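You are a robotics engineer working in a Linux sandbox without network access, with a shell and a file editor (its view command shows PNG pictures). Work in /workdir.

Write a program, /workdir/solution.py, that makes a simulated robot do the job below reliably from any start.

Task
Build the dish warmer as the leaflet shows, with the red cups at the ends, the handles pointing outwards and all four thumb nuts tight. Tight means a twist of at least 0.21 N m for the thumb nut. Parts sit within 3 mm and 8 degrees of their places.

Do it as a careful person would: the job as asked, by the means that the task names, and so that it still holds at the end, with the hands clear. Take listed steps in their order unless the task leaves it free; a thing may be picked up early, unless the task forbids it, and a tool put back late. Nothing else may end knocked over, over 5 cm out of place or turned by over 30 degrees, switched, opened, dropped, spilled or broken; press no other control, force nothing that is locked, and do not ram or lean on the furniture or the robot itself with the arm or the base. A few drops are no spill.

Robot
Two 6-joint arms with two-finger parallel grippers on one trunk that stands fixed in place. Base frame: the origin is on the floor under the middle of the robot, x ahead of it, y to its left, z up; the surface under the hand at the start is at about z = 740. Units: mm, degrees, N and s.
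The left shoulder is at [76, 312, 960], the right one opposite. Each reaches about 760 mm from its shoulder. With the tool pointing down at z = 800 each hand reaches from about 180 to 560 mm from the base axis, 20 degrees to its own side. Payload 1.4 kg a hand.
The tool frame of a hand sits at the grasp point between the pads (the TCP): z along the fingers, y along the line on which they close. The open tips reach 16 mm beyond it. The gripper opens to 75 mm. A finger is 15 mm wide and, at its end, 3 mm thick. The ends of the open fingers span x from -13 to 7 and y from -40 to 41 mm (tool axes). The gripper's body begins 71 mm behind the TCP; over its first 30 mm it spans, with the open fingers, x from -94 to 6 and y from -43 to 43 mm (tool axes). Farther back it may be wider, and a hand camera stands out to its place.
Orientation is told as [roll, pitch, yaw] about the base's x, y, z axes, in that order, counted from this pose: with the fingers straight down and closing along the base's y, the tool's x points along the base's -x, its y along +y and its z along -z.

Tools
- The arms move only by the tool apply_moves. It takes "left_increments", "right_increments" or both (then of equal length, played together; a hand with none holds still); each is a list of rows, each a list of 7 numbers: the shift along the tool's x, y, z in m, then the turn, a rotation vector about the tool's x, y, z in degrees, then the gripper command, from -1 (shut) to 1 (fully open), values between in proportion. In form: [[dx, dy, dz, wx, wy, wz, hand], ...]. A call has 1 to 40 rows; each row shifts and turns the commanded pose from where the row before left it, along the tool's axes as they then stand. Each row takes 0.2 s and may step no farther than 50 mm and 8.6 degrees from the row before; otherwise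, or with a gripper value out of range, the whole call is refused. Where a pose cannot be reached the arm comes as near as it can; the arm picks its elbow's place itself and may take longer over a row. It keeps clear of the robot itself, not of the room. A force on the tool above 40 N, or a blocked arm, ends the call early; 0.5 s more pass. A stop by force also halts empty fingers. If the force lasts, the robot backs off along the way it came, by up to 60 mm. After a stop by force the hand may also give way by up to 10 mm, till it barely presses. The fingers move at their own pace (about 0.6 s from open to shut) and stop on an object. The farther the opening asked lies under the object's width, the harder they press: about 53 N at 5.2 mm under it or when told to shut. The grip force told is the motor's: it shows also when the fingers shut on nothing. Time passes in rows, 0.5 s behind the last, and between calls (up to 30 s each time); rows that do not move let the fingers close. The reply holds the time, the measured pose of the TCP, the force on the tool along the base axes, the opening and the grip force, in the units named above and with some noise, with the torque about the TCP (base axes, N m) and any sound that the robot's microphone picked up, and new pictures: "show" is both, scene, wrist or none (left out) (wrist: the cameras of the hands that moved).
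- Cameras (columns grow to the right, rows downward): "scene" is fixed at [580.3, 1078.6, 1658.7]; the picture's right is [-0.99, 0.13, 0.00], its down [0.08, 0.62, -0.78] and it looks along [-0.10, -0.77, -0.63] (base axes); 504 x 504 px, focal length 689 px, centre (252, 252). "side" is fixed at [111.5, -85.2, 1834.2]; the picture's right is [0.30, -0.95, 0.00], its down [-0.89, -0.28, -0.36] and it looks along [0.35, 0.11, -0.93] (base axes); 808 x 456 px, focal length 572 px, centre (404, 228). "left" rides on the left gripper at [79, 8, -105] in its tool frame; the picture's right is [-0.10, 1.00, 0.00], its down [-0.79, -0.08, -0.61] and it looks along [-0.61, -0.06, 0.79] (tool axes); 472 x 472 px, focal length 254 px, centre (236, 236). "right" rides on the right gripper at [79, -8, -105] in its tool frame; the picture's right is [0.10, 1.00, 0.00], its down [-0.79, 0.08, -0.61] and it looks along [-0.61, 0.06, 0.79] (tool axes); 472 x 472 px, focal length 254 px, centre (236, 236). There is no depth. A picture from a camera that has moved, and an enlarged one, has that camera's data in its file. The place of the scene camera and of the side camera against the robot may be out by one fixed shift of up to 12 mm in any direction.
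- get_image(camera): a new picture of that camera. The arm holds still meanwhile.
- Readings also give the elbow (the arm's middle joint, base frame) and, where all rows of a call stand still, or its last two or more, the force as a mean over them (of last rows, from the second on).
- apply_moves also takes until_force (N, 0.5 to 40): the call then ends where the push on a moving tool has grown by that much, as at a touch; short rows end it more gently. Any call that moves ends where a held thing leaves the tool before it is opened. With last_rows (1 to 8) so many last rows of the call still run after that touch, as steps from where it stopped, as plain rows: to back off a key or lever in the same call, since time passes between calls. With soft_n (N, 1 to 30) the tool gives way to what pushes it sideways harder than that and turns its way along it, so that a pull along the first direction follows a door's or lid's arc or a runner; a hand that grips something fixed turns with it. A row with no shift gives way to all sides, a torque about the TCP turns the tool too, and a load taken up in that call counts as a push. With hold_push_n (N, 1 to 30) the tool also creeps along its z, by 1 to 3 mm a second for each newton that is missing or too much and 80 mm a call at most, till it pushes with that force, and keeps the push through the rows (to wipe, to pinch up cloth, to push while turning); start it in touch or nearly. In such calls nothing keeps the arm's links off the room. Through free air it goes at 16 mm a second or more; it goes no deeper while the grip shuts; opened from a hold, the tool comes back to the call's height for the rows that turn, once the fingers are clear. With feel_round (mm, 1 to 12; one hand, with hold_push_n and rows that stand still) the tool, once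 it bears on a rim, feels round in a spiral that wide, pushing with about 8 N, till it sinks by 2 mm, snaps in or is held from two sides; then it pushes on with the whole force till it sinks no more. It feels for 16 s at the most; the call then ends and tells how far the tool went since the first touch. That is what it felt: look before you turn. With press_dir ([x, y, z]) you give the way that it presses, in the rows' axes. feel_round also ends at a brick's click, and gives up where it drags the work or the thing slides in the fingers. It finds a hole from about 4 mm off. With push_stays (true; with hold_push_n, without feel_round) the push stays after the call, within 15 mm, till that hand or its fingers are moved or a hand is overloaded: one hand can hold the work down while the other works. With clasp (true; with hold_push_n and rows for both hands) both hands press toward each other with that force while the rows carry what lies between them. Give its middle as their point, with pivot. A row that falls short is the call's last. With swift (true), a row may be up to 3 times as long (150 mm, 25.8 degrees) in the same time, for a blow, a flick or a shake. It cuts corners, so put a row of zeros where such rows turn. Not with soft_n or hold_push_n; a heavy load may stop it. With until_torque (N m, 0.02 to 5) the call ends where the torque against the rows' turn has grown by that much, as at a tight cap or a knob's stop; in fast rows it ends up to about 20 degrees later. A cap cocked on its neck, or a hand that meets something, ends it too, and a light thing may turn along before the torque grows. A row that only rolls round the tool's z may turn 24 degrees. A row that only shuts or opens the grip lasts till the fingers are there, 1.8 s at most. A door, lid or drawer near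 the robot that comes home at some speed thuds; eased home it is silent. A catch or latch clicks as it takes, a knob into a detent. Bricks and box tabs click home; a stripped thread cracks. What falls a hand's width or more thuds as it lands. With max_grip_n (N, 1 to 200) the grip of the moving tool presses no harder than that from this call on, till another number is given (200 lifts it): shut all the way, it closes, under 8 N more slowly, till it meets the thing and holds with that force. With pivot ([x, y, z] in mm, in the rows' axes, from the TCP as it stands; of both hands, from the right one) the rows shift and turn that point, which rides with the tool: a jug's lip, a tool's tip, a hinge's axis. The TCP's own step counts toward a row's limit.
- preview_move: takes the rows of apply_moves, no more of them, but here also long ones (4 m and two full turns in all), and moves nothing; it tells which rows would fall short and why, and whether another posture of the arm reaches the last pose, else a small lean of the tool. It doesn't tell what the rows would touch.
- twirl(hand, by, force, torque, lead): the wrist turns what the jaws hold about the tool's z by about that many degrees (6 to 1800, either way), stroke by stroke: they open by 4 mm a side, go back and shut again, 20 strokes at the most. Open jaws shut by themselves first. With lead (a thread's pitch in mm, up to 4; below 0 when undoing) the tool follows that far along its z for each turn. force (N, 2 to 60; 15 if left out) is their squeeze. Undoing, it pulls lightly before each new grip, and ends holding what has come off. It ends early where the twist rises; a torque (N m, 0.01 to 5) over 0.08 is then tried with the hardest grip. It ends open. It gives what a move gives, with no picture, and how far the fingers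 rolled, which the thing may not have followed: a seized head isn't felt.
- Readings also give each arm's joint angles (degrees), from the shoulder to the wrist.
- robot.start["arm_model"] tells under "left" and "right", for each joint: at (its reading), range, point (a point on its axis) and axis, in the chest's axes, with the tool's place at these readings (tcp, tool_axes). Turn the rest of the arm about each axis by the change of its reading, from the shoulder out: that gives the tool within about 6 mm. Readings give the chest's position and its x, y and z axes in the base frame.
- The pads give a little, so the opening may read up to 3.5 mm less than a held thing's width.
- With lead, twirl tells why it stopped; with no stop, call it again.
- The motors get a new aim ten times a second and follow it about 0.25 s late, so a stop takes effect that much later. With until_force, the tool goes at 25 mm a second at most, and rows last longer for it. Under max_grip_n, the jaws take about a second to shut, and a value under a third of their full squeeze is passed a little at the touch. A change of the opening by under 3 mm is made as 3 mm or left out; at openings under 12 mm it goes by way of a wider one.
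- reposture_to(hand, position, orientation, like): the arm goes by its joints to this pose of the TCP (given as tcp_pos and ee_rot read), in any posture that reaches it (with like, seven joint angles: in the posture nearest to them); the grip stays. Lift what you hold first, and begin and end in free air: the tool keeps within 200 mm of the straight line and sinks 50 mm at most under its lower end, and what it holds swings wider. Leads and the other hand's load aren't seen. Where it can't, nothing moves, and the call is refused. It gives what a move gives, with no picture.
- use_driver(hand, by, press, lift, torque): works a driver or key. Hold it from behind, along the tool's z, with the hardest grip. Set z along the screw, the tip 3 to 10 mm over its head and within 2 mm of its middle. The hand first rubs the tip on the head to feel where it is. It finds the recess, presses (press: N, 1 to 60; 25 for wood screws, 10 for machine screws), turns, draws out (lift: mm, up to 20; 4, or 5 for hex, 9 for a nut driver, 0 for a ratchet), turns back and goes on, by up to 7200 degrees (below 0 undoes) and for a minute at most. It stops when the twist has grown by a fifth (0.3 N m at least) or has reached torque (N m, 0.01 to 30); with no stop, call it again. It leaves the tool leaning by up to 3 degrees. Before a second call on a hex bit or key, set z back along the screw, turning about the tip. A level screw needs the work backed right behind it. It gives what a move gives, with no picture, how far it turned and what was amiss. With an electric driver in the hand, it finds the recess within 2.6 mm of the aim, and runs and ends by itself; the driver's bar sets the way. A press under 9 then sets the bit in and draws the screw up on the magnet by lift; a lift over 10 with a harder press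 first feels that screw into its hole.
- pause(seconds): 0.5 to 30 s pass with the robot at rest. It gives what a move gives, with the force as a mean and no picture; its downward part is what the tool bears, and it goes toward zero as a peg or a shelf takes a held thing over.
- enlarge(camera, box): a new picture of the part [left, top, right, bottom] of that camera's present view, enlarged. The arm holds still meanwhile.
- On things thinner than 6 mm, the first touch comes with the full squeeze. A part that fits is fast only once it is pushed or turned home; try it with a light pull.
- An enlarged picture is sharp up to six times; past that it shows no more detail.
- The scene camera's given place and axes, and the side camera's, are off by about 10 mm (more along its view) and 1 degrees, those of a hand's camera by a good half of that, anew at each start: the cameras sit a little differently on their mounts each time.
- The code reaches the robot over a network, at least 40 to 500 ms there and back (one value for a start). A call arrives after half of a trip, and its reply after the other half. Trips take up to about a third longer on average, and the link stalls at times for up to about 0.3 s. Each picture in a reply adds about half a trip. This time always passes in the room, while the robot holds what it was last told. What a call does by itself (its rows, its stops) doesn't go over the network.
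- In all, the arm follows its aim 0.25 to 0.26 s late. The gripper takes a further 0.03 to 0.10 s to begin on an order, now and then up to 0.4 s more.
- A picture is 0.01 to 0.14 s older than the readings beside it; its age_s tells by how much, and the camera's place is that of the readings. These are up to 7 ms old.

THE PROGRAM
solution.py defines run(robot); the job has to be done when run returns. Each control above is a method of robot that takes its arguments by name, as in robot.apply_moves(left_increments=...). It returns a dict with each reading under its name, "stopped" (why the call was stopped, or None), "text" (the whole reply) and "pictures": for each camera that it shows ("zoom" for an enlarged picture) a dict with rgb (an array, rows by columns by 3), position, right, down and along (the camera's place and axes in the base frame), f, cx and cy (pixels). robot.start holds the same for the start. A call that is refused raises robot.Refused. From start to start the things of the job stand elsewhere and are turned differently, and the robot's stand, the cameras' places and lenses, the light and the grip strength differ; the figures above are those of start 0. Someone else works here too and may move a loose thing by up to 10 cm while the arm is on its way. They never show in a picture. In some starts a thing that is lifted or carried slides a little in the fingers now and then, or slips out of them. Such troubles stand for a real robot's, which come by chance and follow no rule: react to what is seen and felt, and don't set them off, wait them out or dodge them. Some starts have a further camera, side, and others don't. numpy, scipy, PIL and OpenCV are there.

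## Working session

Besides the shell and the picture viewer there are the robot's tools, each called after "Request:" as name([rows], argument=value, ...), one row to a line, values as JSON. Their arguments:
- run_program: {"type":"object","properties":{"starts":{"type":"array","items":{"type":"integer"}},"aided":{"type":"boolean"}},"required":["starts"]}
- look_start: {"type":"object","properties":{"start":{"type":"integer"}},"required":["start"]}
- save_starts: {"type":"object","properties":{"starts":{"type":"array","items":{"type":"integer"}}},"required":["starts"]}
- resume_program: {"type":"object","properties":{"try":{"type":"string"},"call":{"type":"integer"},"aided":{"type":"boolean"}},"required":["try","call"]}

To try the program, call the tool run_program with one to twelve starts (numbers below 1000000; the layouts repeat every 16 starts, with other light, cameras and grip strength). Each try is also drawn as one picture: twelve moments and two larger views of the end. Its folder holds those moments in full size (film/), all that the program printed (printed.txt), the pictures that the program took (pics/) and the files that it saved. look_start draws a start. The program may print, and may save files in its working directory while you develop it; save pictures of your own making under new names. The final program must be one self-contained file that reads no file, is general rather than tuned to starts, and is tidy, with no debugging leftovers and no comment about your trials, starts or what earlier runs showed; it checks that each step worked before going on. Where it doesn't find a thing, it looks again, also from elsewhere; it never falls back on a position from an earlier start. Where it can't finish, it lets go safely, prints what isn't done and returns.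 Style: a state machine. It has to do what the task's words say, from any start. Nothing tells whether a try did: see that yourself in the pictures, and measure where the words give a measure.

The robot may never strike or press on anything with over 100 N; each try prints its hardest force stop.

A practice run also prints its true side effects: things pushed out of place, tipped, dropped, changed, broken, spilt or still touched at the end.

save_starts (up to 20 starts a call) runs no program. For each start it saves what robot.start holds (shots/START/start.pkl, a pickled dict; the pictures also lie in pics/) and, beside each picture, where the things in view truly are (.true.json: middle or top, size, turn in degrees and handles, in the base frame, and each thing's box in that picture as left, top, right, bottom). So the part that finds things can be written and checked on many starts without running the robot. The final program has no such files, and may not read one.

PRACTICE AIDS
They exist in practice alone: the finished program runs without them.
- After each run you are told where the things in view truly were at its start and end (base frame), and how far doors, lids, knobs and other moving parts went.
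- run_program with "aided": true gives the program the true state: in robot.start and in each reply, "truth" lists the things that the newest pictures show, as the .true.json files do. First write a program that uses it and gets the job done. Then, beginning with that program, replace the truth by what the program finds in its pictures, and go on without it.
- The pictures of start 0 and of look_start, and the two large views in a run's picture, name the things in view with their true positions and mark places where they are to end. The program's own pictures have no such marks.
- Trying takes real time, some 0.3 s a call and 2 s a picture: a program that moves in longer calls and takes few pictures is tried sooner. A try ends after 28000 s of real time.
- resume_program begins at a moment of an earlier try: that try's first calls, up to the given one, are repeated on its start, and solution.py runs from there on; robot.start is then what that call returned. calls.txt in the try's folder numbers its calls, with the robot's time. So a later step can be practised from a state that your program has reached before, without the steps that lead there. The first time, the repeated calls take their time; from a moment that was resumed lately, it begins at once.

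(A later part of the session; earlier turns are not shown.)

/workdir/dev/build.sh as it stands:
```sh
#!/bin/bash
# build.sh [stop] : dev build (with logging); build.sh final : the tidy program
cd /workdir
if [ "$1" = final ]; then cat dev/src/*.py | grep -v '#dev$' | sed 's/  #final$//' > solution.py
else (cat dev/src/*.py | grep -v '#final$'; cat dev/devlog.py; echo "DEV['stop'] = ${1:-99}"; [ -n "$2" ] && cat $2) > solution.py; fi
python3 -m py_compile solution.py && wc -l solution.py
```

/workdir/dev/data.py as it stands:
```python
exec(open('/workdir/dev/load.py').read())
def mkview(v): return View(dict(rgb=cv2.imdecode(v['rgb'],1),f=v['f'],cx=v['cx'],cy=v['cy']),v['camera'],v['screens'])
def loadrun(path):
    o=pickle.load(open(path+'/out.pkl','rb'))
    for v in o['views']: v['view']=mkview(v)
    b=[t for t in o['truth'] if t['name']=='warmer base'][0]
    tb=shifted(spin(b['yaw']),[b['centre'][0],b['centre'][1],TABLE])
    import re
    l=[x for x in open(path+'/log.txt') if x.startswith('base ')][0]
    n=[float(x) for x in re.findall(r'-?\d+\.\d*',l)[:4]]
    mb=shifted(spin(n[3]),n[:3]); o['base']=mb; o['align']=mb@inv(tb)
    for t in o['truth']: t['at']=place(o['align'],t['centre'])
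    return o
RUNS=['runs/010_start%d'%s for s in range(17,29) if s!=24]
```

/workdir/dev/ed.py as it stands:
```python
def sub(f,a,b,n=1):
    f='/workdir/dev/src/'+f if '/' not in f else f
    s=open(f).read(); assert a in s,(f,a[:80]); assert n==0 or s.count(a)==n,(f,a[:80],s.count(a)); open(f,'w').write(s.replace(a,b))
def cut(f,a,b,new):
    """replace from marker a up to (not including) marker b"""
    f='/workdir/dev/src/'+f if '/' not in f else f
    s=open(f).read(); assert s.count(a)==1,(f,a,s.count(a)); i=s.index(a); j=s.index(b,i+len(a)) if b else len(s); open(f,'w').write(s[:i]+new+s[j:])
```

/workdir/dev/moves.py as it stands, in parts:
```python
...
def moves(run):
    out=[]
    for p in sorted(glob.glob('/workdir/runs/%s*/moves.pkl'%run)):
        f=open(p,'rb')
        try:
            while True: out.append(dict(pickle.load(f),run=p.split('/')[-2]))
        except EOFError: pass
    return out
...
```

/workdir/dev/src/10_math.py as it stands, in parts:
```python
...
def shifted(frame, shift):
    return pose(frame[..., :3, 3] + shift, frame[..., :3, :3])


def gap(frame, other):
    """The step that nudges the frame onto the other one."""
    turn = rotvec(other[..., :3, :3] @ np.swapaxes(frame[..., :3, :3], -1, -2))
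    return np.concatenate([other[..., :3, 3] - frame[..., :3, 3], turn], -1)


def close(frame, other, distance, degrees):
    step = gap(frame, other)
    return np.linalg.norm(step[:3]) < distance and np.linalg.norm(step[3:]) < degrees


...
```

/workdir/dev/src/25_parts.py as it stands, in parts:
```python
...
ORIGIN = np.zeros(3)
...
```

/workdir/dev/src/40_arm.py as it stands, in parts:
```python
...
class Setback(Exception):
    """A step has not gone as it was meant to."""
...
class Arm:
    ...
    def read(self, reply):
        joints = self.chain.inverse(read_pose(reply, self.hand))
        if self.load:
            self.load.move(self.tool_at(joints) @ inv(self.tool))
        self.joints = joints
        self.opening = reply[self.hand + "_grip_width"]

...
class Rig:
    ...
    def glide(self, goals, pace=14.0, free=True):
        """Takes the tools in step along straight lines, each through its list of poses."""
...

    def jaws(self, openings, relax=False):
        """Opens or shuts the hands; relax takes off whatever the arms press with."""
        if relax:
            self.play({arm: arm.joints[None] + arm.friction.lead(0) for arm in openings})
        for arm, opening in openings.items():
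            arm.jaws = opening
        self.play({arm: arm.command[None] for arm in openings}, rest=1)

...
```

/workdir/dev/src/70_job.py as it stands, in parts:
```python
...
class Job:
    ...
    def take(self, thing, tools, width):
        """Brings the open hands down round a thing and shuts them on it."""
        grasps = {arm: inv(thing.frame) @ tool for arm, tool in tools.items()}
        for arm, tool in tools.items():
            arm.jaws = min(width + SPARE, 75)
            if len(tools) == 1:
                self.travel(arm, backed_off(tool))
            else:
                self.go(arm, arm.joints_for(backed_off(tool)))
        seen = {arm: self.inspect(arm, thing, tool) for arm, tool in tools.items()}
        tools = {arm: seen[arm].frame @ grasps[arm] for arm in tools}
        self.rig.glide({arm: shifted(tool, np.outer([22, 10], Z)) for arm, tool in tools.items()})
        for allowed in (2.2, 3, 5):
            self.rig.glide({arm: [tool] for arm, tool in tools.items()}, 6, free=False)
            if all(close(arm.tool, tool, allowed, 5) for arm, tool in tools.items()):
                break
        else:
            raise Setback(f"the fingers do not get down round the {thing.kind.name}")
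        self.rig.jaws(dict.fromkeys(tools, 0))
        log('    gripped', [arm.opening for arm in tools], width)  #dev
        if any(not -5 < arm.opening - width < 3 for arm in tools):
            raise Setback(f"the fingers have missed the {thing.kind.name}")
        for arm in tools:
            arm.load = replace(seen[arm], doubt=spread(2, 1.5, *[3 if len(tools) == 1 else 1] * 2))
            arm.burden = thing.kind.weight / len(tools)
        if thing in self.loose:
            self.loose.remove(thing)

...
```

```bash
cd /workdir; cat dev/src/30_view.py dev/src/35_find.py dev/src/45_calib.py; cat dev/l.sh dev/ed.py dev/show.py
```

```text
# ---------------------------------------------------------------- fitting shapes to pictures

RANDOM = np.random.default_rng(0)

# The range of each colour in log(red / green), log(blue / green) and log(green).
COLOURS = {
    "red": ((0.42, -0.52, 0), (3, 0.2, 6)),
    "blue": ((-0.9, -0.05, 0), (0.12, 3, 6)),
    "green": ((-0.9, -0.6, 0), (0.0, -0.12, 6)),
    "white": ((-0.12, -0.31, 4.6), (0.16, 0.1, 6)),
    "black": ((-0.05, -0.36, 0), (0.26, 0.1, 4.75)),
    "brass": ((-0.1, -5, 0), (0.8, -0.82, 6)),
    "brown": ((0.46, -0.8, 0), (0.9, -0.3, 6)),
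    "pale": ((0.03, -0.52, 4.4), (0.29, -0.25, 6)),
}


class View:
    """A picture, the pose of its camera and the solids known to block its sight."""

    def __init__(self, picture, camera, screens=NOTHING):
        self.rgb = np.ascontiguousarray(picture["rgb"], np.uint8)
        self.size = np.array(self.rgb.shape[1::-1])
        self.f, self.centre = picture["f"], np.array([picture["cx"], picture["cy"]]) - 0.5
        self.camera, self.screens = camera, screens
        self.suggestions, self._fields = {}, {}

    @cached_property
    def tone(self):
        return cv2.GaussianBlur(16 * np.sqrt(self.rgb.astype(np.float32) + 4), (0, 0), 0.8)

    @cached_property
    def halved(self):
        cx, cy = (self.centre + 0.5) / 2
        small = cv2.resize(self.rgb, None, fx=0.5, fy=0.5, interpolation=cv2.INTER_AREA)
        return View(dict(rgb=small, f=self.f / 2, cx=cx, cy=cy), self.camera, self.screens)

    @cached_property
    def hues(self):
        logs = np.log(cv2.GaussianBlur(self.rgb, (0, 0), 0.8).astype(np.float32) + 4)
        return cv2.transform(logs, np.array([[1.0, -1, 0], [0, -1, 1], [0, 1, 0]]))

    def coloured(self, colour):
        return cv2.inRange(self.hues, *COLOURS[colour])

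    @property
    def eye(self):
        return self.camera[:3, 3]

    def project(self, points):
        local = (points - self.eye) @ self.camera[:3, :3]
        return self.centre + self.f * local[..., :2] / np.maximum(local[..., 2:], 1)

    def ray(self, pixels):
        local = np.insert((pixels - self.centre) / self.f, 2, 1.0, axis=-1)
        return local @ self.camera[:3, :3].T

    def on_level(self, pixels, z):
        ray = self.ray(pixels)
        return self.eye + ray * (z - self.eye[2]) / np.minimum(ray[..., 2:], -1e-3)

    def inside(self, pixels, margin=3):
        return ((pixels >= margin) & (pixels < self.size - margin)).all(-1)

    def field(self, blur):
        """The direction of the sharp edges near each pixel, as a doubled angle."""
        if not self._fields:
            gx, gy = (cv2.Sobel(self.tone, -1, k, 1 - k) / 8 for k in (1, 0))
            xx, xy, yy = (np.einsum("ijk,ijk->ij", a, b) for a, b in ((gx, gx), (gx, gy), (gy, gy)))
            strength = np.sqrt(xx + yy)
            sharp = np.maximum(strength - cv2.GaussianBlur(strength, (0, 0), 2.5), 0)
            scale = sharp ** 2 / (sharp ** 2 + 1.5 ** 2) / (xx + yy + 1e-3)
            self._fields[0] = np.dstack([(xx - yy) * scale, 2 * xy * scale])
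        if blur not in self._fields:
            self._fields[blur] = cv2.GaussianBlur(self._fields[0], (0, 0), blur) * max(1, blur / 1.3)
        return self._fields[blur]


def sample(image, pixels):
    return cv2.remap(image, np.ascontiguousarray(pixels, np.float32), None, cv2.INTER_LINEAR)


class Trace:
    """The edges of a shape where a view should show them, and how they move with its pose."""

    def __init__(self, view, shape, frame, screens=NOTHING, most=None):
        points, tangents, bright, weight = shape.outline(frame, view.eye)
        keep = np.flatnonzero((weight > 0) & view.inside(view.project(points)))
        framed = weight[keep].sum() / max(weight.sum(), 1)
        if most and len(keep) > most:
            keep = keep[np.linspace(0, len(keep) - 1, most).astype(int)]
        if len(shape.solids) > 2:
            keep = keep[~hidden(points[keep], view.eye, shape.solids_at(frame), 1.3)]
        bare = max(len(keep), 1)
        keep = keep[~hidden(points[keep], view.eye, np.concatenate([view.screens, screens]))]
        self.seen = framed * len(keep) / bare
        self.view, self.keep, self.points, self.weight = view, keep, points[keep], weight[keep]
        self.pixels = view.project(self.points)
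        axes = view.camera[:3, :3].T
        depth = (self.points - view.eye) @ axes[2]
        slant = (self.pixels - view.centre) / view.f
        shift = (axes[:2] - slant[..., None] * axes[2]) * (view.f / depth)[:, None, None]
        lever = (self.points - frame[:3, 3])[:, None]
        self.motion = np.concatenate([shift, np.cross(lever, shift) * RAD], -1)
        self.along = unit(np.einsum("nij,nj->ni", shift, tangents[keep]))
        self.normal = self.along[:, ::-1] * [1, -1]
        self.across = np.einsum("ni,nij->nj", self.normal, self.motion)
        self.shading = np.sign(np.einsum("nj,nj->n", self.across[:, :3], bright[keep]))
        nx, ny = self.normal.T
        self.doubled = np.c_[nx * nx - ny * ny, 2 * nx * ny] * self.weight[:, None]

    def match(self, steps, blur):
        """How well the picture's edges agree with the trace after each of the steps."""
        moved = self.pixels + (steps @ self.motion.reshape(-1, 6).T).reshape(len(steps), -1, 2)
        found = sample(self.view.field(blur), moved)
        return found.reshape(len(steps), -1) @ self.doubled.ravel() / self.weight.sum()

    def peaks(self, reach):
        """Offsets along the normals, and strengths, of the edges within reach of the trace."""
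        offsets = np.arange(-reach - 1, reach + 1.1, 0.5)
        line = self.pixels[:, None] + offsets[:, None] * self.normal[:, None]
        tone = sum(sample(self.view.tone, line + k * self.along[:, None]) for k in (-1.5, 0, 1.5))
        slope = (tone[:, 2:] - tone[:, :-2]) / 3
        size = np.linalg.norm(slope, axis=2)
        before, here, after = size[:, :-2], size[:, 1:-1], size[:, 2:]
        peak = (here >= before) & (here > after)
        peak &= slope[:, 1:-1].sum(2) * self.shading[:, None] >= 0
        fine = 0.25 * (before - after) / np.minimum(before - 2 * here + after, -1e-6)
        strength = peak * here ** 2 / (here ** 2 + 4.0 ** 2)
        return offsets[2:-2] + fine.clip(-0.25, 0.25), strength


@dataclass
class Fit:
    frame: np.ndarray
    information: np.ndarray    # what the pictures alone tell about the pose
    support: float             # share of the visible edges that were found
    seen: float                # share of the edges that were visible
    vagueness: float           # by what share the thing's size may be out

    @property
    def merit(self):
        return self.support * min(1, 0.5 + self.seen)


def search(view, shape, frame, doubt, screens):
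    """Tries many poses within the doubt, ever closer round the best ones."""
    trace = Trace(view, shape, frame, screens, most=130)
    if len(trace.keep) < 8:
        return frame
    root = np.linalg.cholesky(doubt)
    stretch = trace.across @ root
    sizes, ways = np.linalg.eigh(stretch.T @ stretch / len(stretch))
    sizes, ways = np.sqrt(np.maximum(sizes, 1e-6)), root @ ways
    blurs = [b for b in (8, 5, 3, 2, 1.3) if b <= max(2, sizes.max() / 2)]
    count = int(np.clip(30 * np.prod(np.maximum(1, sizes / blurs[0])), 400, 4000))
    tries = RANDOM.normal(size=(count, 6)) * 1.2 * (sizes > 0.5)
    for blur in blurs:
        for _ in range(2):
            score = trace.match(tries @ ways.T, blur) - 0.004 * np.sum(tries ** 2, 1)
            best = tries[np.argsort(-score)[:25]]
            shake = RANDOM.normal(size=(250, 6)) * np.minimum(0.7 * blur / sizes, 0.5)
            tries = np.vstack([best, np.repeat(best, 10, 0) + shake * (sizes > 0.5)])
    return nudged(frame, ways @ best[0])


def fit(view, shape, guess, doubt, screens, frame):
    """Draws a shape from a start near the guess onto the edges of a view."""
    prior = np.linalg.inv(doubt)
    for reach, widths in ((6, (2.5, 1.8, 1.3, 1.0)), (3, (1.0, 0.8, 0.7, 0.7))):
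        trace = Trace(view, shape, frame, screens, most=400)
        if len(trace.keep) < 6:
            return Fit(guess, np.zeros((6, 6)), 0.0, 0.0, 0.0)
        play = shape.tolerance * view.f / np.median(np.linalg.norm(trace.points - view.eye, axis=1))
        offsets, strength = trace.peaks(reach + round(2 * play))
        step, pull = np.zeros(6), gap(frame, guess)
        for width in np.hypot(widths, play):
            miss = offsets - (trace.across @ step)[:, None]
            share = strength * np.exp(-0.5 * (miss / width) ** 2)
            total = share.sum(1)
            trust = trace.weight * total / (total + 0.15) / (1 + width ** 2)
            target = (share * miss).sum(1) / (total + 1e-9)
            information = trace.across.T @ (trace.across * trust[:, None])
            step += np.linalg.solve(information + prior,
                                    trace.across.T @ (trust * target) + prior @ (pull - step))
        frame = nudged(frame, step)
    found = (strength * np.exp(-0.5 * miss ** 2 / (1.1 ** 2 + play ** 2))).max(1)
    return Fit(frame, information, float(np.average(found, weights=trace.weight)), trace.seen,
               0.15 / np.linalg.norm(np.ptp(trace.points, axis=0) + 1))


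def best_fit(view, shape, guess, doubt, screens=NOTHING, searches=2):
    """The best of a fit that starts at the guess and of some that search round it first."""
    starts = [guess] + [search(view, shape, guess, doubt, screens) for _ in range(searches)]
    if searches and view.f > 2 * np.linalg.norm(guess[:3, 3] - view.eye):
        starts.append(best_fit(view.halved, shape, guess, doubt, screens, searches).frame)
    fits = [fit(view, shape, guess, doubt, screens, start) for start in starts]
    return max(fits, key=lambda fitted: fitted.merit)


def about(eye, frame, slack):
    """The doubt about where a camera sees a thing, from the doubt about the camera's pose."""
    lever = np.eye(6)
    lever[:3, 3:] = np.cross(np.eye(3), frame[:3, 3] - eye).T * RAD
    return lever @ slack @ lever.T


def blur_of(fitted, eye, slack):
    """The doubt left by a fit: that of its edges, of the camera's pose and of the thing's size."""
    sight = np.r_[fitted.frame[:3, 3] - eye, 0, 0, 0] * fitted.vagueness
    return (2 * np.linalg.inv(fitted.information + 1e-4 * np.eye(6))
            + about(eye, fitted.frame, slack) + np.outer(sight, sight))


# ---------------------------------------------------------------- finding things

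SLACK = spread(0.7, 0.7, 0.2, 0.2)    # how well the pose of a calibrated camera is known
EXACT = spread(0.1, 0.1, 0.02, 0.02)


def lit_patches(shape, frame):
    """The patches of a shape that face the lamps, and their normals."""
    normals = shape.patches[1] @ frame[:3, :3].T
    return place(frame, shape.patches[0])[normals[:, 2] > 0.6], normals[normals[:, 2] > 0.6]


@dataclass(eq=False)
class Thing:
    kind: Kind
    frame: np.ndarray
    doubt: np.ndarray = None
    merit: float = 0.0

    @property
    def solids(self):
        return self.kind.shape.solids_at(self.frame)

    @property
    def skin(self):
        return place(self.frame, self.kind.shape.skin)

    def move(self, motion):
        turn = np.kron(np.eye(2), motion[:3, :3])
        self.frame, self.doubt = motion @ self.frame, turn @ self.doubt @ turn.T

    def fitted(self, view, screens, searches, more=0.0):
        doubt = self.doubt + about(view.eye, self.frame, SLACK) + more
        return best_fit(view, self.kind.shape, self.frame, doubt, screens, searches)

    def sighted(self, view, screens, searches):
        """Fits the thing in a view; the support is cut down where the colour is wrong."""
        fitted = self.fitted(view, screens, searches)
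        points, normals = lit_patches(self.kind.shape, fitted.frame)
        points = points[(np.sum(normals * unit(view.eye - points), 1) > 0.2)
                        & view.inside(view.project(points))]
        points = points[::len(points) // 60 + 1]
        points = points[~hidden(points, view.eye, np.concatenate([view.screens, screens]))]
        if len(points) > 5:
            share = sample(view.coloured(self.kind.colour), view.project(points)[None]).mean() / 255
            fitted.support *= min(1, 0.5 + share)
        return fitted

    def update(self, frame, blur):
        gain = self.doubt @ np.linalg.inv(self.doubt + blur)
        self.frame = nudged(self.frame, gain @ gap(self.frame, frame))
        self.doubt = self.doubt - gain @ self.doubt

    def weigh(self, views, screens=NOTHING):
        """Refines the pose in all the views that show it, and notes how well they bear it out."""
        sums = np.array([0.2, 0.5])
        for view in views:
            if view.inside(view.project(self.skin)).any():
                fitted = self.sighted(view, screens, searches=1)
                if fitted.seen > 0.3:
                    sums += fitted.seen ** 2 * np.array([fitted.support, 1])
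                    if fitted.support > 0.5:
                        self.update(fitted.frame, blur_of(fitted, view.eye, SLACK))
        self.merit = sums[0] / sums[1]

    def track(self, view, screens, drift, jump):
        """Follows the thing into a new view; it has drifted a little, or else it has jumped."""
        self.doubt = self.doubt + drift
        fitted = self.fitted(view, screens, 2)
        if fitted.support < 0.7:
            wider = self.fitted(view, screens, 4, jump)
            fitted = wider if wider.merit > fitted.merit + 0.03 else fitted
        log('    track', self.kind.name, 'sup %.2f seen %.2f' % (fitted.support, fitted.seen), gap(self.frame, fitted.frame), shot(view, self.kind, fitted.frame, screens))  #dev
        if fitted.support < 0.48 or fitted.seen < 0.04:
            return False
        step, blur = gap(self.frame, fitted.frame), blur_of(fitted, view.eye, EXACT)
        if step @ np.linalg.solve(self.doubt + blur, step) > 20:
            self.doubt = self.doubt + jump
        self.update(fitted.frame, blur)
        self.merit = fitted.support
        return True

    def overlaps(self, other):
        """Whether the two would have to go through one another."""
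        if np.linalg.norm(gap(self.frame, other.frame)[:3]) > 250:
            return False
        if (self.kind in BOARDS) != (other.kind in BOARDS):
            return False
        return any((clearance(place(a.frame, a.kind.shape.core), 0, b.solids, 0, -np.inf) < -2.5).any()
                   for a, b in ((self, other), (other, self)))


def solids_of(things):
    return np.concatenate([NOTHING] + [thing.solids for thing in things])


def scan(view, kind, level=0.0):
    """Resting poses at which the colours and edges of a view suggest a thing, the best first."""
    shape, found = kind.shape, []
    size = np.ptp(shape.skin, axis=0).max()
    stride = 2 if size < 100 else 3 if size < 200 else 4
    mask = cv2.erode(view.coloured(kind.colour), np.ones((2, 2)))
    rows, columns = np.nonzero(cv2.dilate(mask, np.ones((stride ** 2 + 1,) * 2))[::stride, ::stride])
    pixels = np.c_[columns, rows] * stride
    for rest in shifted(np.array(list(kind.resting())), level * Z):
        tops = lit_patches(shape, rest)[0]
        mark = tops.mean(0) if kind in BOARDS else min(tops, key=lambda p: np.hypot(p[0], p[1]))
        spots = view.on_level(pixels, mark[2] + (4 if size < 200 else 0)) - mark
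        spots = spots[(spots[:, 0] > 130) & (spots[:, 0] < 790) & (abs(spots[:, 1]) < 680)]
        cells = (spots[:, :2] // max(70, size / 2)) @ [1, 1000]
        for steps in (spots[cells == key] for key in np.unique(cells)):
            middle = steps.mean(0)
            trace = Trace(view, shape, shifted(rest, middle), most=70 if size < 200 else 120)
            if trace.seen > 0.25 and len(trace.keep) > 10:
                score = trace.match(np.c_[steps - middle, 0 * steps], stride) * min(1, 0.5 + trace.seen)
                for _ in range(2):
                    best = score.argmax()
                    found.append((score[best], shifted(rest, steps[best])))
                    score[np.linalg.norm(steps - steps[best], axis=1) < 25] = -1
    chosen = []
    for score, frame in sorted(found, key=lambda item: -item[0])[:300]:
        near = [other for other in chosen if np.linalg.norm(frame[:3, 3] - other[:3, 3]) < 22]
        if score > 0.12 and len(near) < 3 and all(
                np.linalg.norm(gap(frame, other)[3:]) > 20 for other in near):
            chosen.append(frame)
    return chosen[:8 + 2 * kind.count]


def suggestions(view, kind, level):
    """The things of a kind that one view seems to show at about this height over the table."""
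    if (kind, level) not in view.suggestions:
        view.suggestions[kind, level] = things = []
        for frame in scan(view, kind, level):
            thing = Thing(kind, frame, spread(4, 4, kind.lean, 5))
            fitted = thing.sighted(view, NOTHING, 0)
            if fitted.support > 0.52 and fitted.seen > 0.3:
                thing.update(fitted.frame, blur_of(fitted, view.eye, SLACK))
                things.append(replace(thing, merit=fitted.merit))
    return [replace(thing) for thing in view.suggestions[kind, level]]


def identify(views, kinds, known, levels=(0.0,)):
    """The things of these kinds that the views show besides the known ones, the surest first."""
    candidates = [thing for case in itertools.product(views, kinds, levels) for thing in suggestions(*case)]
    weighed, found, screens = [], [], solids_of(thing for thing in known if thing.kind not in BOARDS)
    for thing in sorted(candidates, key=lambda thing: -thing.merit):
        twins = [other for other in weighed if other.kind is thing.kind and other.overlaps(thing)]
        if len(twins) < 3 and not any(thing.overlaps(other) for other in known):
            thing.weigh(views, screens)
            weighed.append(thing)
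    for thing in sorted(weighed, key=lambda thing: -thing.merit):
        fellows = sum(other.kind is thing.kind for other in [*known, *found])
        if (thing.merit > 0.52 and fellows < thing.kind.count
                and not any(thing.overlaps(other) for other in found)):
            found.append(thing)
    return found

# ---------------------------------------------------------------- calibration

def whitener(fitted, eye, slack):
    """Turns the error of a fitted pose into standard deviations."""
    return np.linalg.inv(np.linalg.cholesky(blur_of(fitted, eye, slack)))


class Calibration:
    """Finds the arms' errors from what each camera sees of its fingers and of the base."""

    EXPECTED = np.array([2.0] * 6 + [3, 3, 3, 0.7, 1.2, 0.7] + [7, 6, 8, 0.5, 0.5, 0.5])

    def __init__(self, arms):
        self.arms = arms
        self.fingers, self.sightings = {arm: [] for arm in arms}, {arm: [] for arm in arms}
        self.places = []    # x, y and heading of the base wherever it has stood

    def add_fingers(self, arm, fitted):
        slack = spread(0.1, 0.1, 0.03, 0.03)
        self.fingers[arm].append((fitted.frame, whitener(fitted, arm.given_mount[:3, 3], slack)))

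    def add_place(self, frame):
        self.places.append([*frame[:2, 3], heading(frame)])

    def add_sighting(self, arm, view, fitted):
        white = whitener(fitted, view.eye, spread(0.4, 0.4, 0.12, 0.12))
        self.sightings[arm].append((arm.joints, view.camera, fitted.frame, white, len(self.places) - 1))

    @staticmethod
    def frames(places):
        places = np.reshape(places, (-1, 3))
        return shifted(spin(places[:, 2]), np.c_[places[:, :2], np.full(len(places), TABLE)])

    def residuals(self, values):
        out = [np.ravel(values[36:] - np.ravel(self.places)) / 100]
        for arm, errors in zip(self.arms, values[:36].reshape(2, 18)):
            out.append(errors / self.EXPECTED)
            tool = arm.given_mount @ inv(nudged(arm.given_mount, errors[12:]))
            out += [white @ gap(frame, tool) for frame, white in self.fingers[arm]]
            if self.sightings[arm]:
                joints, camera, frame, white, index = map(np.array, zip(*self.sightings[arm]))
                base = camera @ inv(arm.camera_at(joints, errors)) @ self.frames(values[36:])[index]
                out.append(np.ravel(white @ gap(frame, base)[..., None]))
        return np.concatenate(out)

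    def solve(self):
        """Corrects the arms and gives the pose of the base where it now stands."""
        start = np.concatenate([arm.errors for arm in self.arms] + self.places)
        values = least_squares(self.residuals, start, max_nfev=4).x
        values = least_squares(self.residuals, values, loss="soft_l1", f_scale=3, max_nfev=4).x
        for arm, errors in zip(self.arms, values[:36].reshape(2, 18)):
            arm.errors = errors
        self.places = values[36:].reshape(-1, 3).tolist()
        return self.frames(self.places)[-1] if self.places else None

#!/bin/bash
# l.sh RUN [n] : brief log, then the last n lines in full
f=$(ls -d /workdir/runs/$1*/log.txt | head -1)
grep -E '^(SETBACK|CRASH|  plan|  checked|  haul|  grid|    !!|  [a-z])' $f | grep -v '^  sight\|^  found' | cut -c1-170
echo ...; tail -${2:-12} $f | sed 's/ lead \[[^]]*\]//' | cut -c1-170
def sub(f,a,b,n=1):
    f='/workdir/dev/src/'+f if '/' not in f else f
    s=open(f).read(); assert a in s,(f,a[:80]); assert n==0 or s.count(a)==n,(f,a[:80],s.count(a)); open(f,'w').write(s.replace(a,b))
def cut(f,a,b,new):
    """replace from marker a up to (not including) marker b"""
    f='/workdir/dev/src/'+f if '/' not in f else f
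    s=open(f).read(); assert s.count(a)==1,(f,a,s.count(a)); i=s.index(a); j=s.index(b,i+len(a)) if b else len(s); open(f,'w').write(s[:i]+new+s[j:])
"""show.py RUN n n n [scale] : overlays of logged shots"""
exec(open('/workdir/dev/data.py').read())
import sys,glob
def shots(run):
    f=open(glob.glob('/workdir/runs/%s*/shots.pkl'%run)[0],'rb'); out=[]
    try:
        while True: out.append(pickle.load(f))
    except EOFError: return out
KINDS={k.name:k for k in [BASE]+PARTS}
if __name__=='__main__' and len(sys.argv)>2:
    S=shots(sys.argv[1]); ims=[]; ns=[int(a) for a in sys.argv[2:] if '.' not in a]; sc=[float(a) for a in sys.argv[2:] if '.' in a] or [1.]
    for n in ns:
        s=S[n]; V=mkview(s); ims.append(overlay(V,[(KINDS[s['kind']].shape,s['frame'])] if s['kind'] else [],screens=s['more']))
    montage(ims,min(len(ims),3 if sc[0]>.8 else 4),labels=ns,scale=sc[0])
```

```bash
cd /workdir; dev/build.sh 13; echo /workdir/runs/019_start21/state0232.pkl > dev/resume.txt; ls runs/019_start21
```

```text
2114 solution.py
calls.txt
film
film.png
log.txt
moves.pkl
pics
printed.txt
shots.pkl
solution.py
state0186.pkl
state0194.pkl
state0207.pkl
state0214.pkl
state0232.pkl
state0240.pkl
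text.txt
```

Request:
resume_program(try="019_start21", call=232)

```text
start 21: the program ran to its end; ended at 510 s after 51 calls; force stops 0; side effects: none; picture: runs/020_start21/film.png
truly, at the start (base frame, mm): warmer base middle [452.0, 79.0, 792.0], turned -3.0 degrees; top grid middle [703.0, 0.0, 746.0], turned -90.0 degrees; candle cup middle [514.0, 370.0, 758.0], turned -90.0 degrees; tea light middle [586.0, 440.0, 756.0], turned -90.0 degrees; candle cup middle [514.0, 440.0, 758.0], turned -90.0 degrees; tea light middle [586.0, 370.0, 756.0], turned -90.0 degrees; candle cup middle [514.0, 230.0, 758.0], turned -90.0 degrees; tea light middle [586.0, 300.0, 756.0], turned -90.0 degrees; candle cup middle [514.0, 300.0, 758.0], turned -90.0 degrees; tea light middle [586.0, 230.0, 756.0], turned -90.0 degrees; china pillar middle [668.0, 519.0, 749.0], turned -6.0 degrees; china pillar middle [636.0, 382.0, 775.0], turned -51.0 degrees; china pillar middle [661.0, 322.0, 775.0], turned 100.0 degrees; china pillar middle [636.0, 183.0, 767.0], turned 160.0 degrees; wooden handle middle [594.0, -235.0, 756.0], turned -86.0 degrees; wooden handle middle [679.0, -368.0, 755.0], turned -28.0 degrees
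truly, at the end (base frame, mm): warmer base middle [342.0, 3.0, 792.0], turned 92.0 degrees; top grid middle [703.0, 0.0, 746.0], turned -90.0 degrees; candle cup middle [328.0, 93.0, 764.0], turned -107.0 degrees; tea light middle [328.0, 94.0, 774.0], turned -178.0 degrees; candle cup middle [330.0, 34.0, 764.0], turned 41.0 degrees; tea light middle [329.0, 33.0, 774.0], turned -140.0 degrees; candle cup middle [332.0, -27.0, 764.0], turned -139.0 degrees; tea light middle [333.0, -88.0, 774.0], turned -128.0 degrees; candle cup middle [332.0, -87.0, 764.0], turned -149.0 degrees; tea light middle [332.0, -26.0, 774.0], turned -139.0 degrees; china pillar middle [668.0, 519.0, 749.0], turned -6.0 degrees; china pillar middle [636.0, 382.0, 775.0], turned -51.0 degrees; china pillar middle [661.0, 322.0, 775.0], turned 100.0 degrees; china pillar middle [636.0, 183.0, 767.0], turned 160.0 degrees; wooden handle middle [594.0, -235.0, 756.0], turned -86.0 degrees; wooden handle middle [679.0, -368.0, 755.0], turned -28.0 degrees
```

```bash
cd /workdir; dev/l.sh 020 40
```

```text
  plan tea light left 0.27 direct [603. 438. 756.] lean 30/30 put [334.  96. 792.]
  checked tea light True [ 0.51  0.81  0.05 -0.42  0.15 -0.  ]
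  plan snuffer right 0.08 direct [ 566. -401.  760.] lean 0/0 put [393.   0. 776.]
  checked snuffer True [ 0.47  0.31  1.92 -0.85  0.75 -0.  ]
  plan pillar left 0.06 direct [642. 179. 768.] lean 30/30 put [ 305. -140.  799.]
SETBACK the fingers do not get down round the pillar
...
    right 3 free miss [-0.48  0.19 -1.52 -0.27  0.48  0.1 ] F [0.3, 0.6, 2.4] w 21.40
    track snuffer sup 0.78 seen 0.80 [-0.04 -0.19  0.02 -0.91 -0.72 -0.27] #16
    in hand [1.79 0.07 7.21] [ 0.03 -0.   -1.  ]
    track base sup 0.66 seen 0.08 [ 1.84 -1.9  -2.03  1.67 -0.75  0.78] #17
    offset [ 1.76  2.04 20.51] tilt 2.01
    right 1 free miss [ 1.66 -1.96 -2.13 -0.33 -0.35  0.08] F [6.8, 5.4, -1.5] w 21.40
    track snuffer sup 0.84 seen 0.80 [-0.   -0.05  0.03 -0.13 -0.11  0.02] #18
    in hand [1.77 0.05 7.19] [ 0.03 -0.   -1.  ]
    track base sup 0.65 seen 0.07 [ 0.22  0.77  1.5   0.54 -0.36  0.  ] #19
    offset [-2.54 -1.49 15.74] tilt 0.60
    right 1 free miss [-0.68  0.87 -1.68 -0.06 -0.07  0.09] F [0.7, 0.5, -3.7] w 21.40
    track snuffer sup 0.84 seen 0.80 [-0.04  0.01  0.03 -0.05  0.02 -0.  ] #20
    in hand [1.78 0.04 7.18] [ 0.03 -0.   -1.  ]
    track base sup 0.68 seen 0.06 [-1.24  1.31 -1.13  0.18 -0.38 -0.2 ] #21
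    offset [-0.5  -0.7  17.82] tilt 0.17
    right 6 touch miss [ 0.26 -0.42 -0.17  0.38 -0.29 -0.02] F [0.1, -0.1, 2.4] w 21.40
    track snuffer sup 0.78 seen 0.80 [ 0.16 -0.09 -0.35  0.16  0.03  0.01] #22
    in hand [1.74 0.07 7.27] [ 0.03 -0.   -1.  ]
    track base sup 0.66 seen 0.07 [ 0.45 -0.79 -2.01  0.49 -0.95  0.36] #23
    offset [ 0.16 -0.33  5.51] tilt 0.36
    right 1 touch miss [ 0.03  0.27 -0.31 -0.11 -0.15  0.  ] F [-2.9, -2.7, 2.4] w 21.40
    down [ 0.23 -0.07  1.68]
    right 4 free miss [ 0.37 -0.02  2.12  0.18 -0.24 -0.01] F [-0.4, 0.4, -3.0] w 31.30
== CHECK call 275 t 492.50 cpu 3.20
    track base sup 0.56 seen 0.11 [ 1.26 -0.98 -1.26 -0.23 -0.86 -0.42] #24
    track snuffer sup 0.70 seen 1.00 [ 0.37  0.34  2.17 -0.89  0.72  0.  ] #25
  checked snuffer True [ 0.47  0.31  1.92 -0.85  0.75 -0.  ]
== CHOOSE call 276 t 492.50 cpu 3.49
  plan pillar left 0.06 direct [642. 179. 768.] lean 30/30 put [ 305. -140.  799.]
== PICK call 276 t 492.50 cpu 4.02
    right 13 free miss [-2.8  -2.41  1.12 -0.57 -0.48 -0.62] F [5.4, -3.1, 3.1] w 31.30
    left 12 free miss [-2.34 -7.93  5.41 -0.41 -0.19 -0.59] F [-12.5, 2.5, -0.3] w 34.10
    track pillar sup 0.92 seen 1.00 [ 3.79 -2.01  1.07 -0.16 -0.44 -0.  ] #26
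    left 5 free miss [-0.27 -1.05  2.04  0.16  0.14 -0.04] F [-2.8, -0.4, 2.2] w 34.10
    left 3 touch miss [ 1.9  -2.27  8.14 -0.2  -0.37 -0.14] F [0.1, -1.1, 2.8] w 34.10
    left 2 touch miss [ 2.23 -1.17  4.65 -0.03 -0.43 -0.04] F [-5.8, 1.2, 2.3] w 34.10
    left 1 touch miss [ 2.12 -1.36  4.96 -0.15 -0.5  -0.09] F [3.7, -0.6, 0.1] w 34.10
SETBACK the fingers do not get down round the pillar
== RECOVER call 283 t 510.20 cpu 4.16
== GIVE_UP call 283 t 510.20 cpu 4.16
```

```bash
cd /workdir; tail -12 runs/020_start21/log.txt; tail -5 runs/020_start21/text.txt; cat dev/moves.py; python3 dev/moves.py 020 6; python3 dev/show.py 020 24 25 26
```

```text
  plan pillar left 0.06 direct [642. 179. 768.] lean 30/30 put [ 305. -140.  799.]
== PICK call 276 t 492.50 cpu 4.02
    right 13 free miss [-2.8  -2.41  1.12 -0.57 -0.48 -0.62] lead [ 0.34 -0.97  0.39  1.13  0.7  -0.41] F [5.4, -3.1, 3.1] w 31.30
    left 12 free miss [-2.34 -7.93  5.41 -0.41 -0.19 -0.59] lead [ 0.    1.51 -0.98 -1.21 -0.57  0.65] F [-12.5, 2.5, -0.3] w 34.10
    track pillar sup 0.92 seen 1.00 [ 3.79 -2.01  1.07 -0.16 -0.44 -0.  ] #26
    left 5 free miss [-0.27 -1.05  2.04  0.16  0.14 -0.04] lead [-0.42  0.68  1.95 -1.87  0.75  0.03] F [-2.8, -0.4, 2.2] w 34.10
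    left 3 touch miss [ 1.9  -2.27  8.14 -0.2  -0.37 -0.14] lead [-0.42  1.03  2.47 -2.17 -0.7  -0.  ] F [0.1, -1.1, 2.8] w 34.10
    left 2 touch miss [ 2.23 -1.17  4.65 -0.03 -0.43 -0.04] lead [-0.36  0.8   2.13 -1.57  0.86  0.05] F [-5.8, 1.2, 2.3] w 34.10
    left 1 touch miss [ 2.12 -1.36  4.96 -0.15 -0.5  -0.09] lead [-0.35 -0.27  1.81 -1.35  0.11  0.05] F [3.7, -0.6, 0.1] w 34.10
SETBACK the fingers do not get down round the pillar
== RECOVER call 283 t 510.20 cpu 4.16
== GIVE_UP call 283 t 510.20 cpu 4.16
278 apply_moves ["left joints allow a turn about the tool's z of: [110.0, -120.0]"]
280 apply_moves ["left joints allow a turn about the tool's z of: [110.0, -120.0]"]
281 apply_moves ["left joints allow a turn about the tool's z of: [110.0, -120.0]"]
282 apply_moves ["left joints allow a turn about the tool's z of: [110.0, -120.0]"]
283 apply_moves ["left joints allow a turn about the tool's z of: [110.0, -120.0]"]
import pickle,glob,numpy as np,sys
np.set_printoptions(precision=2,suppress=True,linewidth=200)
def moves(run):
    out=[]
    for p in sorted(glob.glob('/workdir/runs/%s*/moves.pkl'%run)):
        f=open(p,'rb')
        try:
            while True: out.append(dict(pickle.load(f),run=p.split('/')[-2]))
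        except EOFError: pass
    return out
if len(sys.argv)>2:
    for m in moves(sys.argv[1])[-int(sys.argv[2]):]: print(m['hand'][0],len(m['path']),m['path'][-1].round(),m['way'],'miss',m['path'][-1]-m['joints'],'lead',m['command']-m['joints'])
    print(m['state'].T)
r 13 [-29.   2. 101.  78.  90. -18.] [-1. -1.  1.  1.  1. -1.] miss [ 0.65  0.86 -0.53  0.37 -0.26  0.04] lead [ 0.34 -0.97  0.39  1.13  0.7  -0.41]
l 12 [10. 59. 50. 44. 86. -7.] [ 1.  1. -1. -1. -1.  1.] miss [-0.72  0.78 -0.34 -0.15  0.25 -0.3 ] lead [ 0.    1.51 -0.98 -1.21 -0.57  0.65]
l 5 [11. 67. 46. 40. 86. -7.] [-1.  1.  1. -1.  1. -0.] miss [-0.15 -0.11  0.74 -0.8  -0.17 -0.03] lead [-0.42  0.68  1.95 -1.87  0.75  0.03]
l 3 [11. 68. 46. 38. 86. -7.] [-1.  1.  1. -1. -1. -0.] miss [-0.14  0.24  1.26 -1.1   0.11 -0.06] lead [-0.42  1.03  2.47 -2.17 -0.7  -0.  ]
l 2 [11. 68. 46. 38. 86. -7.] [-1.  1.  1. -1.  1. -0.] miss [-0.09  0.01  0.92 -0.5  -0.07 -0.01] lead [-0.36  0.8   2.13 -1.57  0.86  0.05]
l 1 [11. 68. 46. 38. 86. -7.] [-1.  0.  1. -1. -0. -0.] miss [-0.07  0.18  0.61 -0.28  0.05 -0.01] lead [-0.35 -0.27  1.81 -1.35  0.11  0.05]
[[ 0.2  -0.46  0.27 -0.23  0.06  0.06]
 [ 0.47  1.25  0.94  0.84  0.86  0.86]]
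```

View /tmp/v.png

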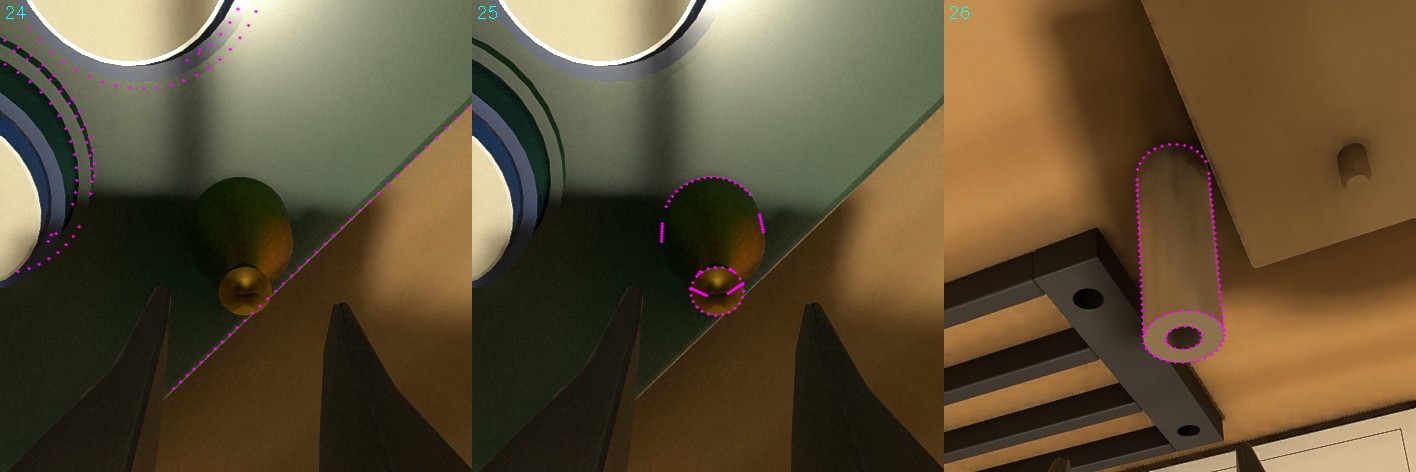

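View /workdir/runs/020_start21/film.png

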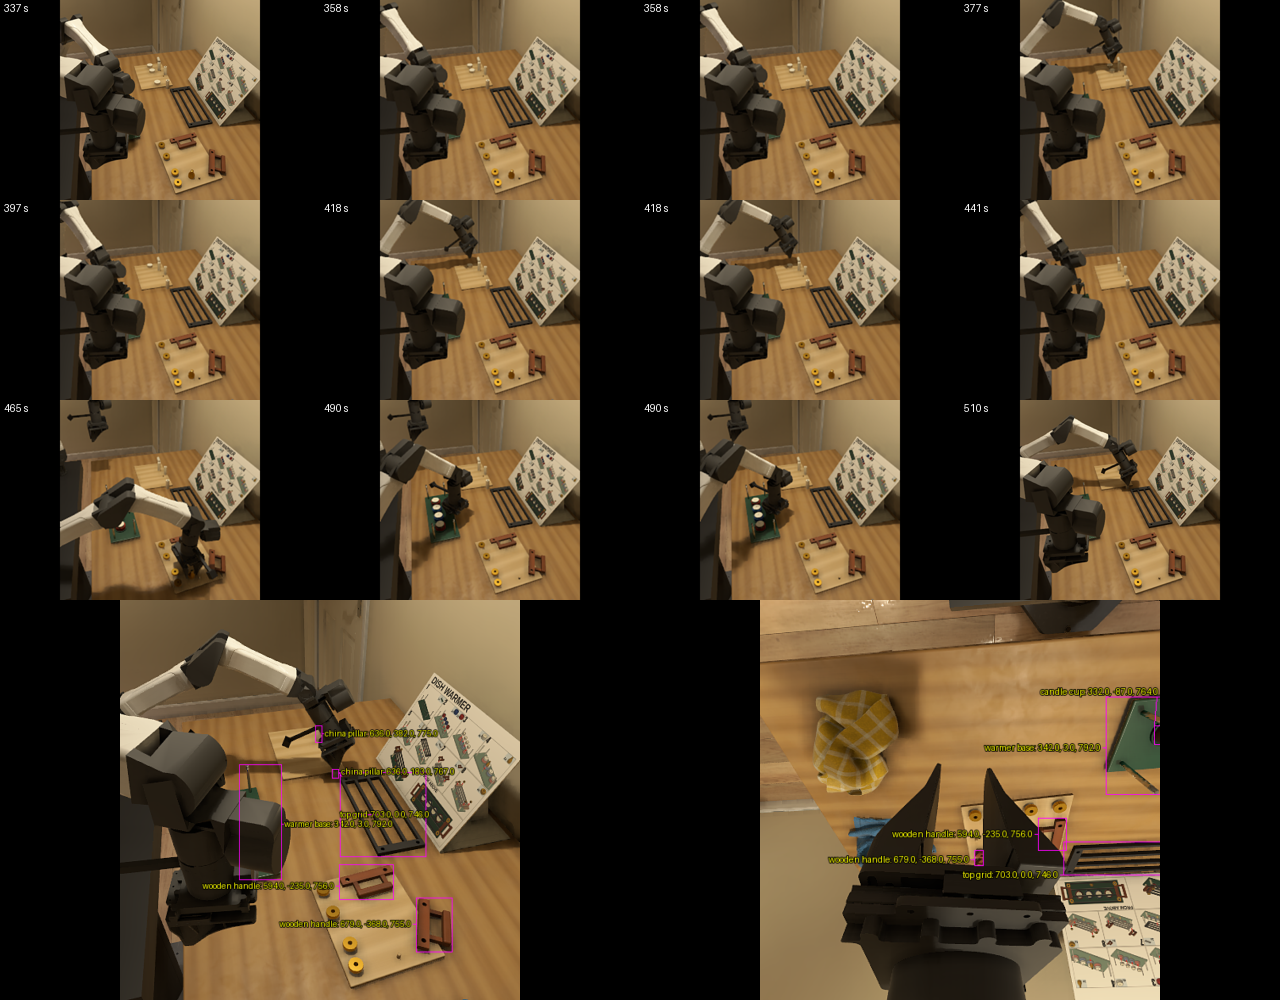

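```bash
cd /workdir; cat > /tmp/a.py <<'E'
import sys; sys.argv=['x']
exec(open('/workdir/dev/moves.py').read())
M=moves('01')+moves('02')
print(len(M))
for m in M:
    if m['joints'][2]<62 and abs(m['sag']).max()<.01:
        d=m['path'][-1]-m['before']
        print(m['run'][:3],m['call'],m['hand'][0],'F' if m['free'] else 't',len(m['path']),m['joints'][1:4].round(),'d',d[1:4].round(1),'way',m['way'][1:4],'lead',(m['command']-m['joints'])[1:4],'miss',(m['path'][-1]-m['joints'])[1:4])
E
python3 /tmp/a.py | tail -70
```

```text
72
018 187 l F 14 [68. 31. 68.] d [ 21.1 -40.1  18.7] way [ 1. -1.  1.] lead [ 2.63 -4.    2.31] miss [ 1.51 -3.31  1.99]
019 187 l F 10 [55. 58. 48.] d [ 5.4 -8.7 -4.4] way [ 1. -1. -1.] lead [ 0.5   0.28 -1.31] miss [-0.63  0.98 -0.59]
019 189 l F 5 [59. 61. 39.] d [ 5.2  3.  -8.5] way [ 1.  1. -1.] lead [ 1.45  0.67 -0.8 ] miss [ 0.37 -0.2  -0.03]
019 190 l t 3 [61. 61. 38.] d [ 1.3  0.5 -1.6] way [ 1.  1. -1.] lead [ 1.15  1.3  -1.01] miss [-0.04  0.53 -0.24]
019 191 l t 1 [61. 61. 38.] d [-0.   0.5 -0.2] way [-0.  1. -1.] lead [-0.58  1.1  -0.81] miss [ 0.05  0.33 -0.03]
019 192 l t 1 [61. 62. 38.] d [ 0.   0.3 -0. ] way [ 0.  1. -0.] lead [-0.52  0.59 -0.2 ] miss [ 0.1  -0.18  0.03]
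019 194 l F 6 [53. 60. 47.] d [-7.2 -1.8  9. ] way [-1. -1.  1.] lead [-2.5  -0.42  0.47] miss [-0.06  0.23  0.14]
019 208 l F 12 [53. 60. 47.] d [ 23.8 -41.8  18.5] way [ 1. -1.  1.] lead [ 2.13 -2.11  1.04] miss [ 1.09 -1.29  0.3 ]
019 210 l F 5 [61. 59. 40.] d [ 7.6  0.  -7.5] way [ 1.  1. -1.] lead [ 0.66  1.89 -1.53] miss [-0.44  0.92 -0.68]
019 211 l t 2 [61. 61. 38.] d [ 0.4  1.6 -2.2] way [ 1.  1. -1.] lead [ 1.01  1.61 -1.03] miss [0.08 0.22 0.09]
019 212 l t 1 [61. 61. 38.] d [0.1 0.2 0.1] way [1. 1. 1.] lead [0.82 1.66 0.18] miss [-0.11  0.27 -0.57]
019 214 l F 6 [55. 58. 47.] d [-7.2 -1.7  8.9] way [-1. -1.  1.] lead [-2.38 -0.36  0.98] miss [-0.23  0.5   0.23]
020 255 r F 15 [61. 47. 74.] d [ 60.7 -56.3  -4.7] way [ 1. -1. -1.] lead [ 2.09 -2.76 -0.07] miss [ 0.76 -1.49  0.66]
020 257 r F 5 [63. 55. 63.] d [  3.    7.5 -10.6] way [ 1.  1. -1.] lead [ 1.83  0.15 -0.57] miss [ 0.44 -0.55  0.1 ]
020 258 r t 2 [65. 55. 61.] d [ 1.3  0.1 -1.4] way [ 1.  1. -1.] lead [ 1.55  0.37 -0.63] miss [-0.11  0.01 -0.03]
020 260 r F 6 [62. 47. 74.] d [-4.1 -7.6 11.6] way [-1. -1.  1.] lead [-2.24 -1.03  0.26] miss [-1.13  0.33 -0.51]
020 278 l F 12 [58. 50. 44.] d [ 56.  -50.3 -35.8] way [ 1. -1. -1.] lead [ 1.51 -0.98 -1.21] miss [ 0.78 -0.34 -0.15]
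020 280 l F 5 [67. 45. 41.] d [ 9.3 -4.4 -4.7] way [ 1.  1. -1.] lead [ 0.68  1.95 -1.87] miss [-0.11  0.74 -0.8 ]
020 281 l t 3 [68. 45. 39.] d [ 0.6  1.7 -2.4] way [ 1.  1. -1.] lead [ 1.03  2.47 -2.17] miss [ 0.24  1.26 -1.1 ]
020 282 l t 2 [68. 46. 39.] d [ 0.2  1.3 -1.1] way [ 1.  1. -1.] lead [ 0.8   2.13 -1.57] miss [ 0.01  0.92 -0.5 ]
020 283 l t 1 [68. 46. 38.] d [ 0.   0.9 -0.5] way [ 0.  1. -1.] lead [-0.27  1.81 -1.35] miss [ 0.18  0.61 -0.28]
```

```bash
cd /workdir; cat > /tmp/e.py <<'E'
exec(open('/workdir/dev/ed.py').read())
sub('40_arm.py','''    def jaws(self, openings, relax=False):''','''    def home_in(self, goals):
        """Takes the tools to poses close by, making up for what they fall short; says if they got there."""
        more = dict.fromkeys(goals, ORIGIN)
        for allowed in (2.2, 2.5, 3, 4):
            self.glide({arm: [shifted(goal, more[arm])] for arm, goal in goals.items()}, 6, free=False)
            if all(close(arm.tool, goal, allowed, 5) for arm, goal in goals.items()):
                return True
            for arm, goal in goals.items():
                more[arm] = np.clip(more[arm] + 0.5 * gap(arm.tool, goal)[:3], -6, 6)
        return False

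    def jaws(self, openings, relax=False):''')
cut('70_job.py','''        for allowed in (2.2, 3, 5):''','''            raise Setback(f"the fingers do not get down''','''        if not self.rig.home_in(tools):
''')
E
python3 /tmp/e.py; dev/build.sh 14; echo /workdir/runs/020_start21/state0276.pkl > dev/resume.txt
```

```text
2121 solution.py
```

Request:
resume_program(try="020_start21", call=276)

```text
start 21: the program ran to its end; ended at 522 s after 14 calls; force stops 0; side effects: dw pillar3 is still touched; dw pillar3 does not stay where it was left; picture: runs/021_start21/film.png
truly, at the start (base frame, mm): warmer base middle [452.0, 79.0, 792.0], turned -3.0 degrees; top grid middle [703.0, 0.0, 746.0], turned -90.0 degrees; candle cup middle [514.0, 370.0, 758.0], turned -90.0 degrees; tea light middle [586.0, 440.0, 756.0], turned -90.0 degrees; candle cup middle [514.0, 440.0, 758.0], turned -90.0 degrees; tea light middle [586.0, 370.0, 756.0], turned -90.0 degrees; candle cup middle [514.0, 230.0, 758.0], turned -90.0 degrees; tea light middle [586.0, 300.0, 756.0], turned -90.0 degrees; candle cup middle [514.0, 300.0, 758.0], turned -90.0 degrees; tea light middle [586.0, 230.0, 756.0], turned -90.0 degrees; china pillar middle [668.0, 519.0, 749.0], turned -6.0 degrees; china pillar middle [636.0, 382.0, 775.0], turned -51.0 degrees; china pillar middle [661.0, 322.0, 775.0], turned 100.0 degrees; china pillar middle [636.0, 183.0, 767.0], turned 160.0 degrees; wooden handle middle [594.0, -235.0, 756.0], turned -86.0 degrees; wooden handle middle [679.0, -368.0, 755.0], turned -28.0 degrees
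truly, at the end (base frame, mm): warmer base middle [342.0, 3.0, 792.0], turned 92.0 degrees; top grid middle [703.0, 0.0, 746.0], turned -90.0 degrees; candle cup middle [328.0, 93.0, 764.0], turned -107.0 degrees; tea light middle [328.0, 94.0, 774.0], turned -178.0 degrees; candle cup middle [330.0, 34.0, 764.0], turned 41.0 degrees; tea light middle [329.0, 33.0, 774.0], turned -140.0 degrees; candle cup middle [332.0, -27.0, 764.0], turned -139.0 degrees; tea light middle [333.0, -88.0, 774.0], turned -128.0 degrees; candle cup middle [332.0, -87.0, 764.0], turned -149.0 degrees; tea light middle [332.0, -26.0, 774.0], turned -139.0 degrees; china pillar middle [668.0, 519.0, 749.0], turned -6.0 degrees; china pillar middle [636.0, 382.0, 775.0], turned -51.0 degrees; china pillar middle [661.0, 322.0, 775.0], turned 100.0 degrees; china pillar middle [301.0, -140.0, 879.0], turned 106.0 degrees; wooden handle middle [594.0, -235.0, 756.0], turned -86.0 degrees; wooden handle middle [679.0, -368.0, 755.0], turned -28.0 degrees
```

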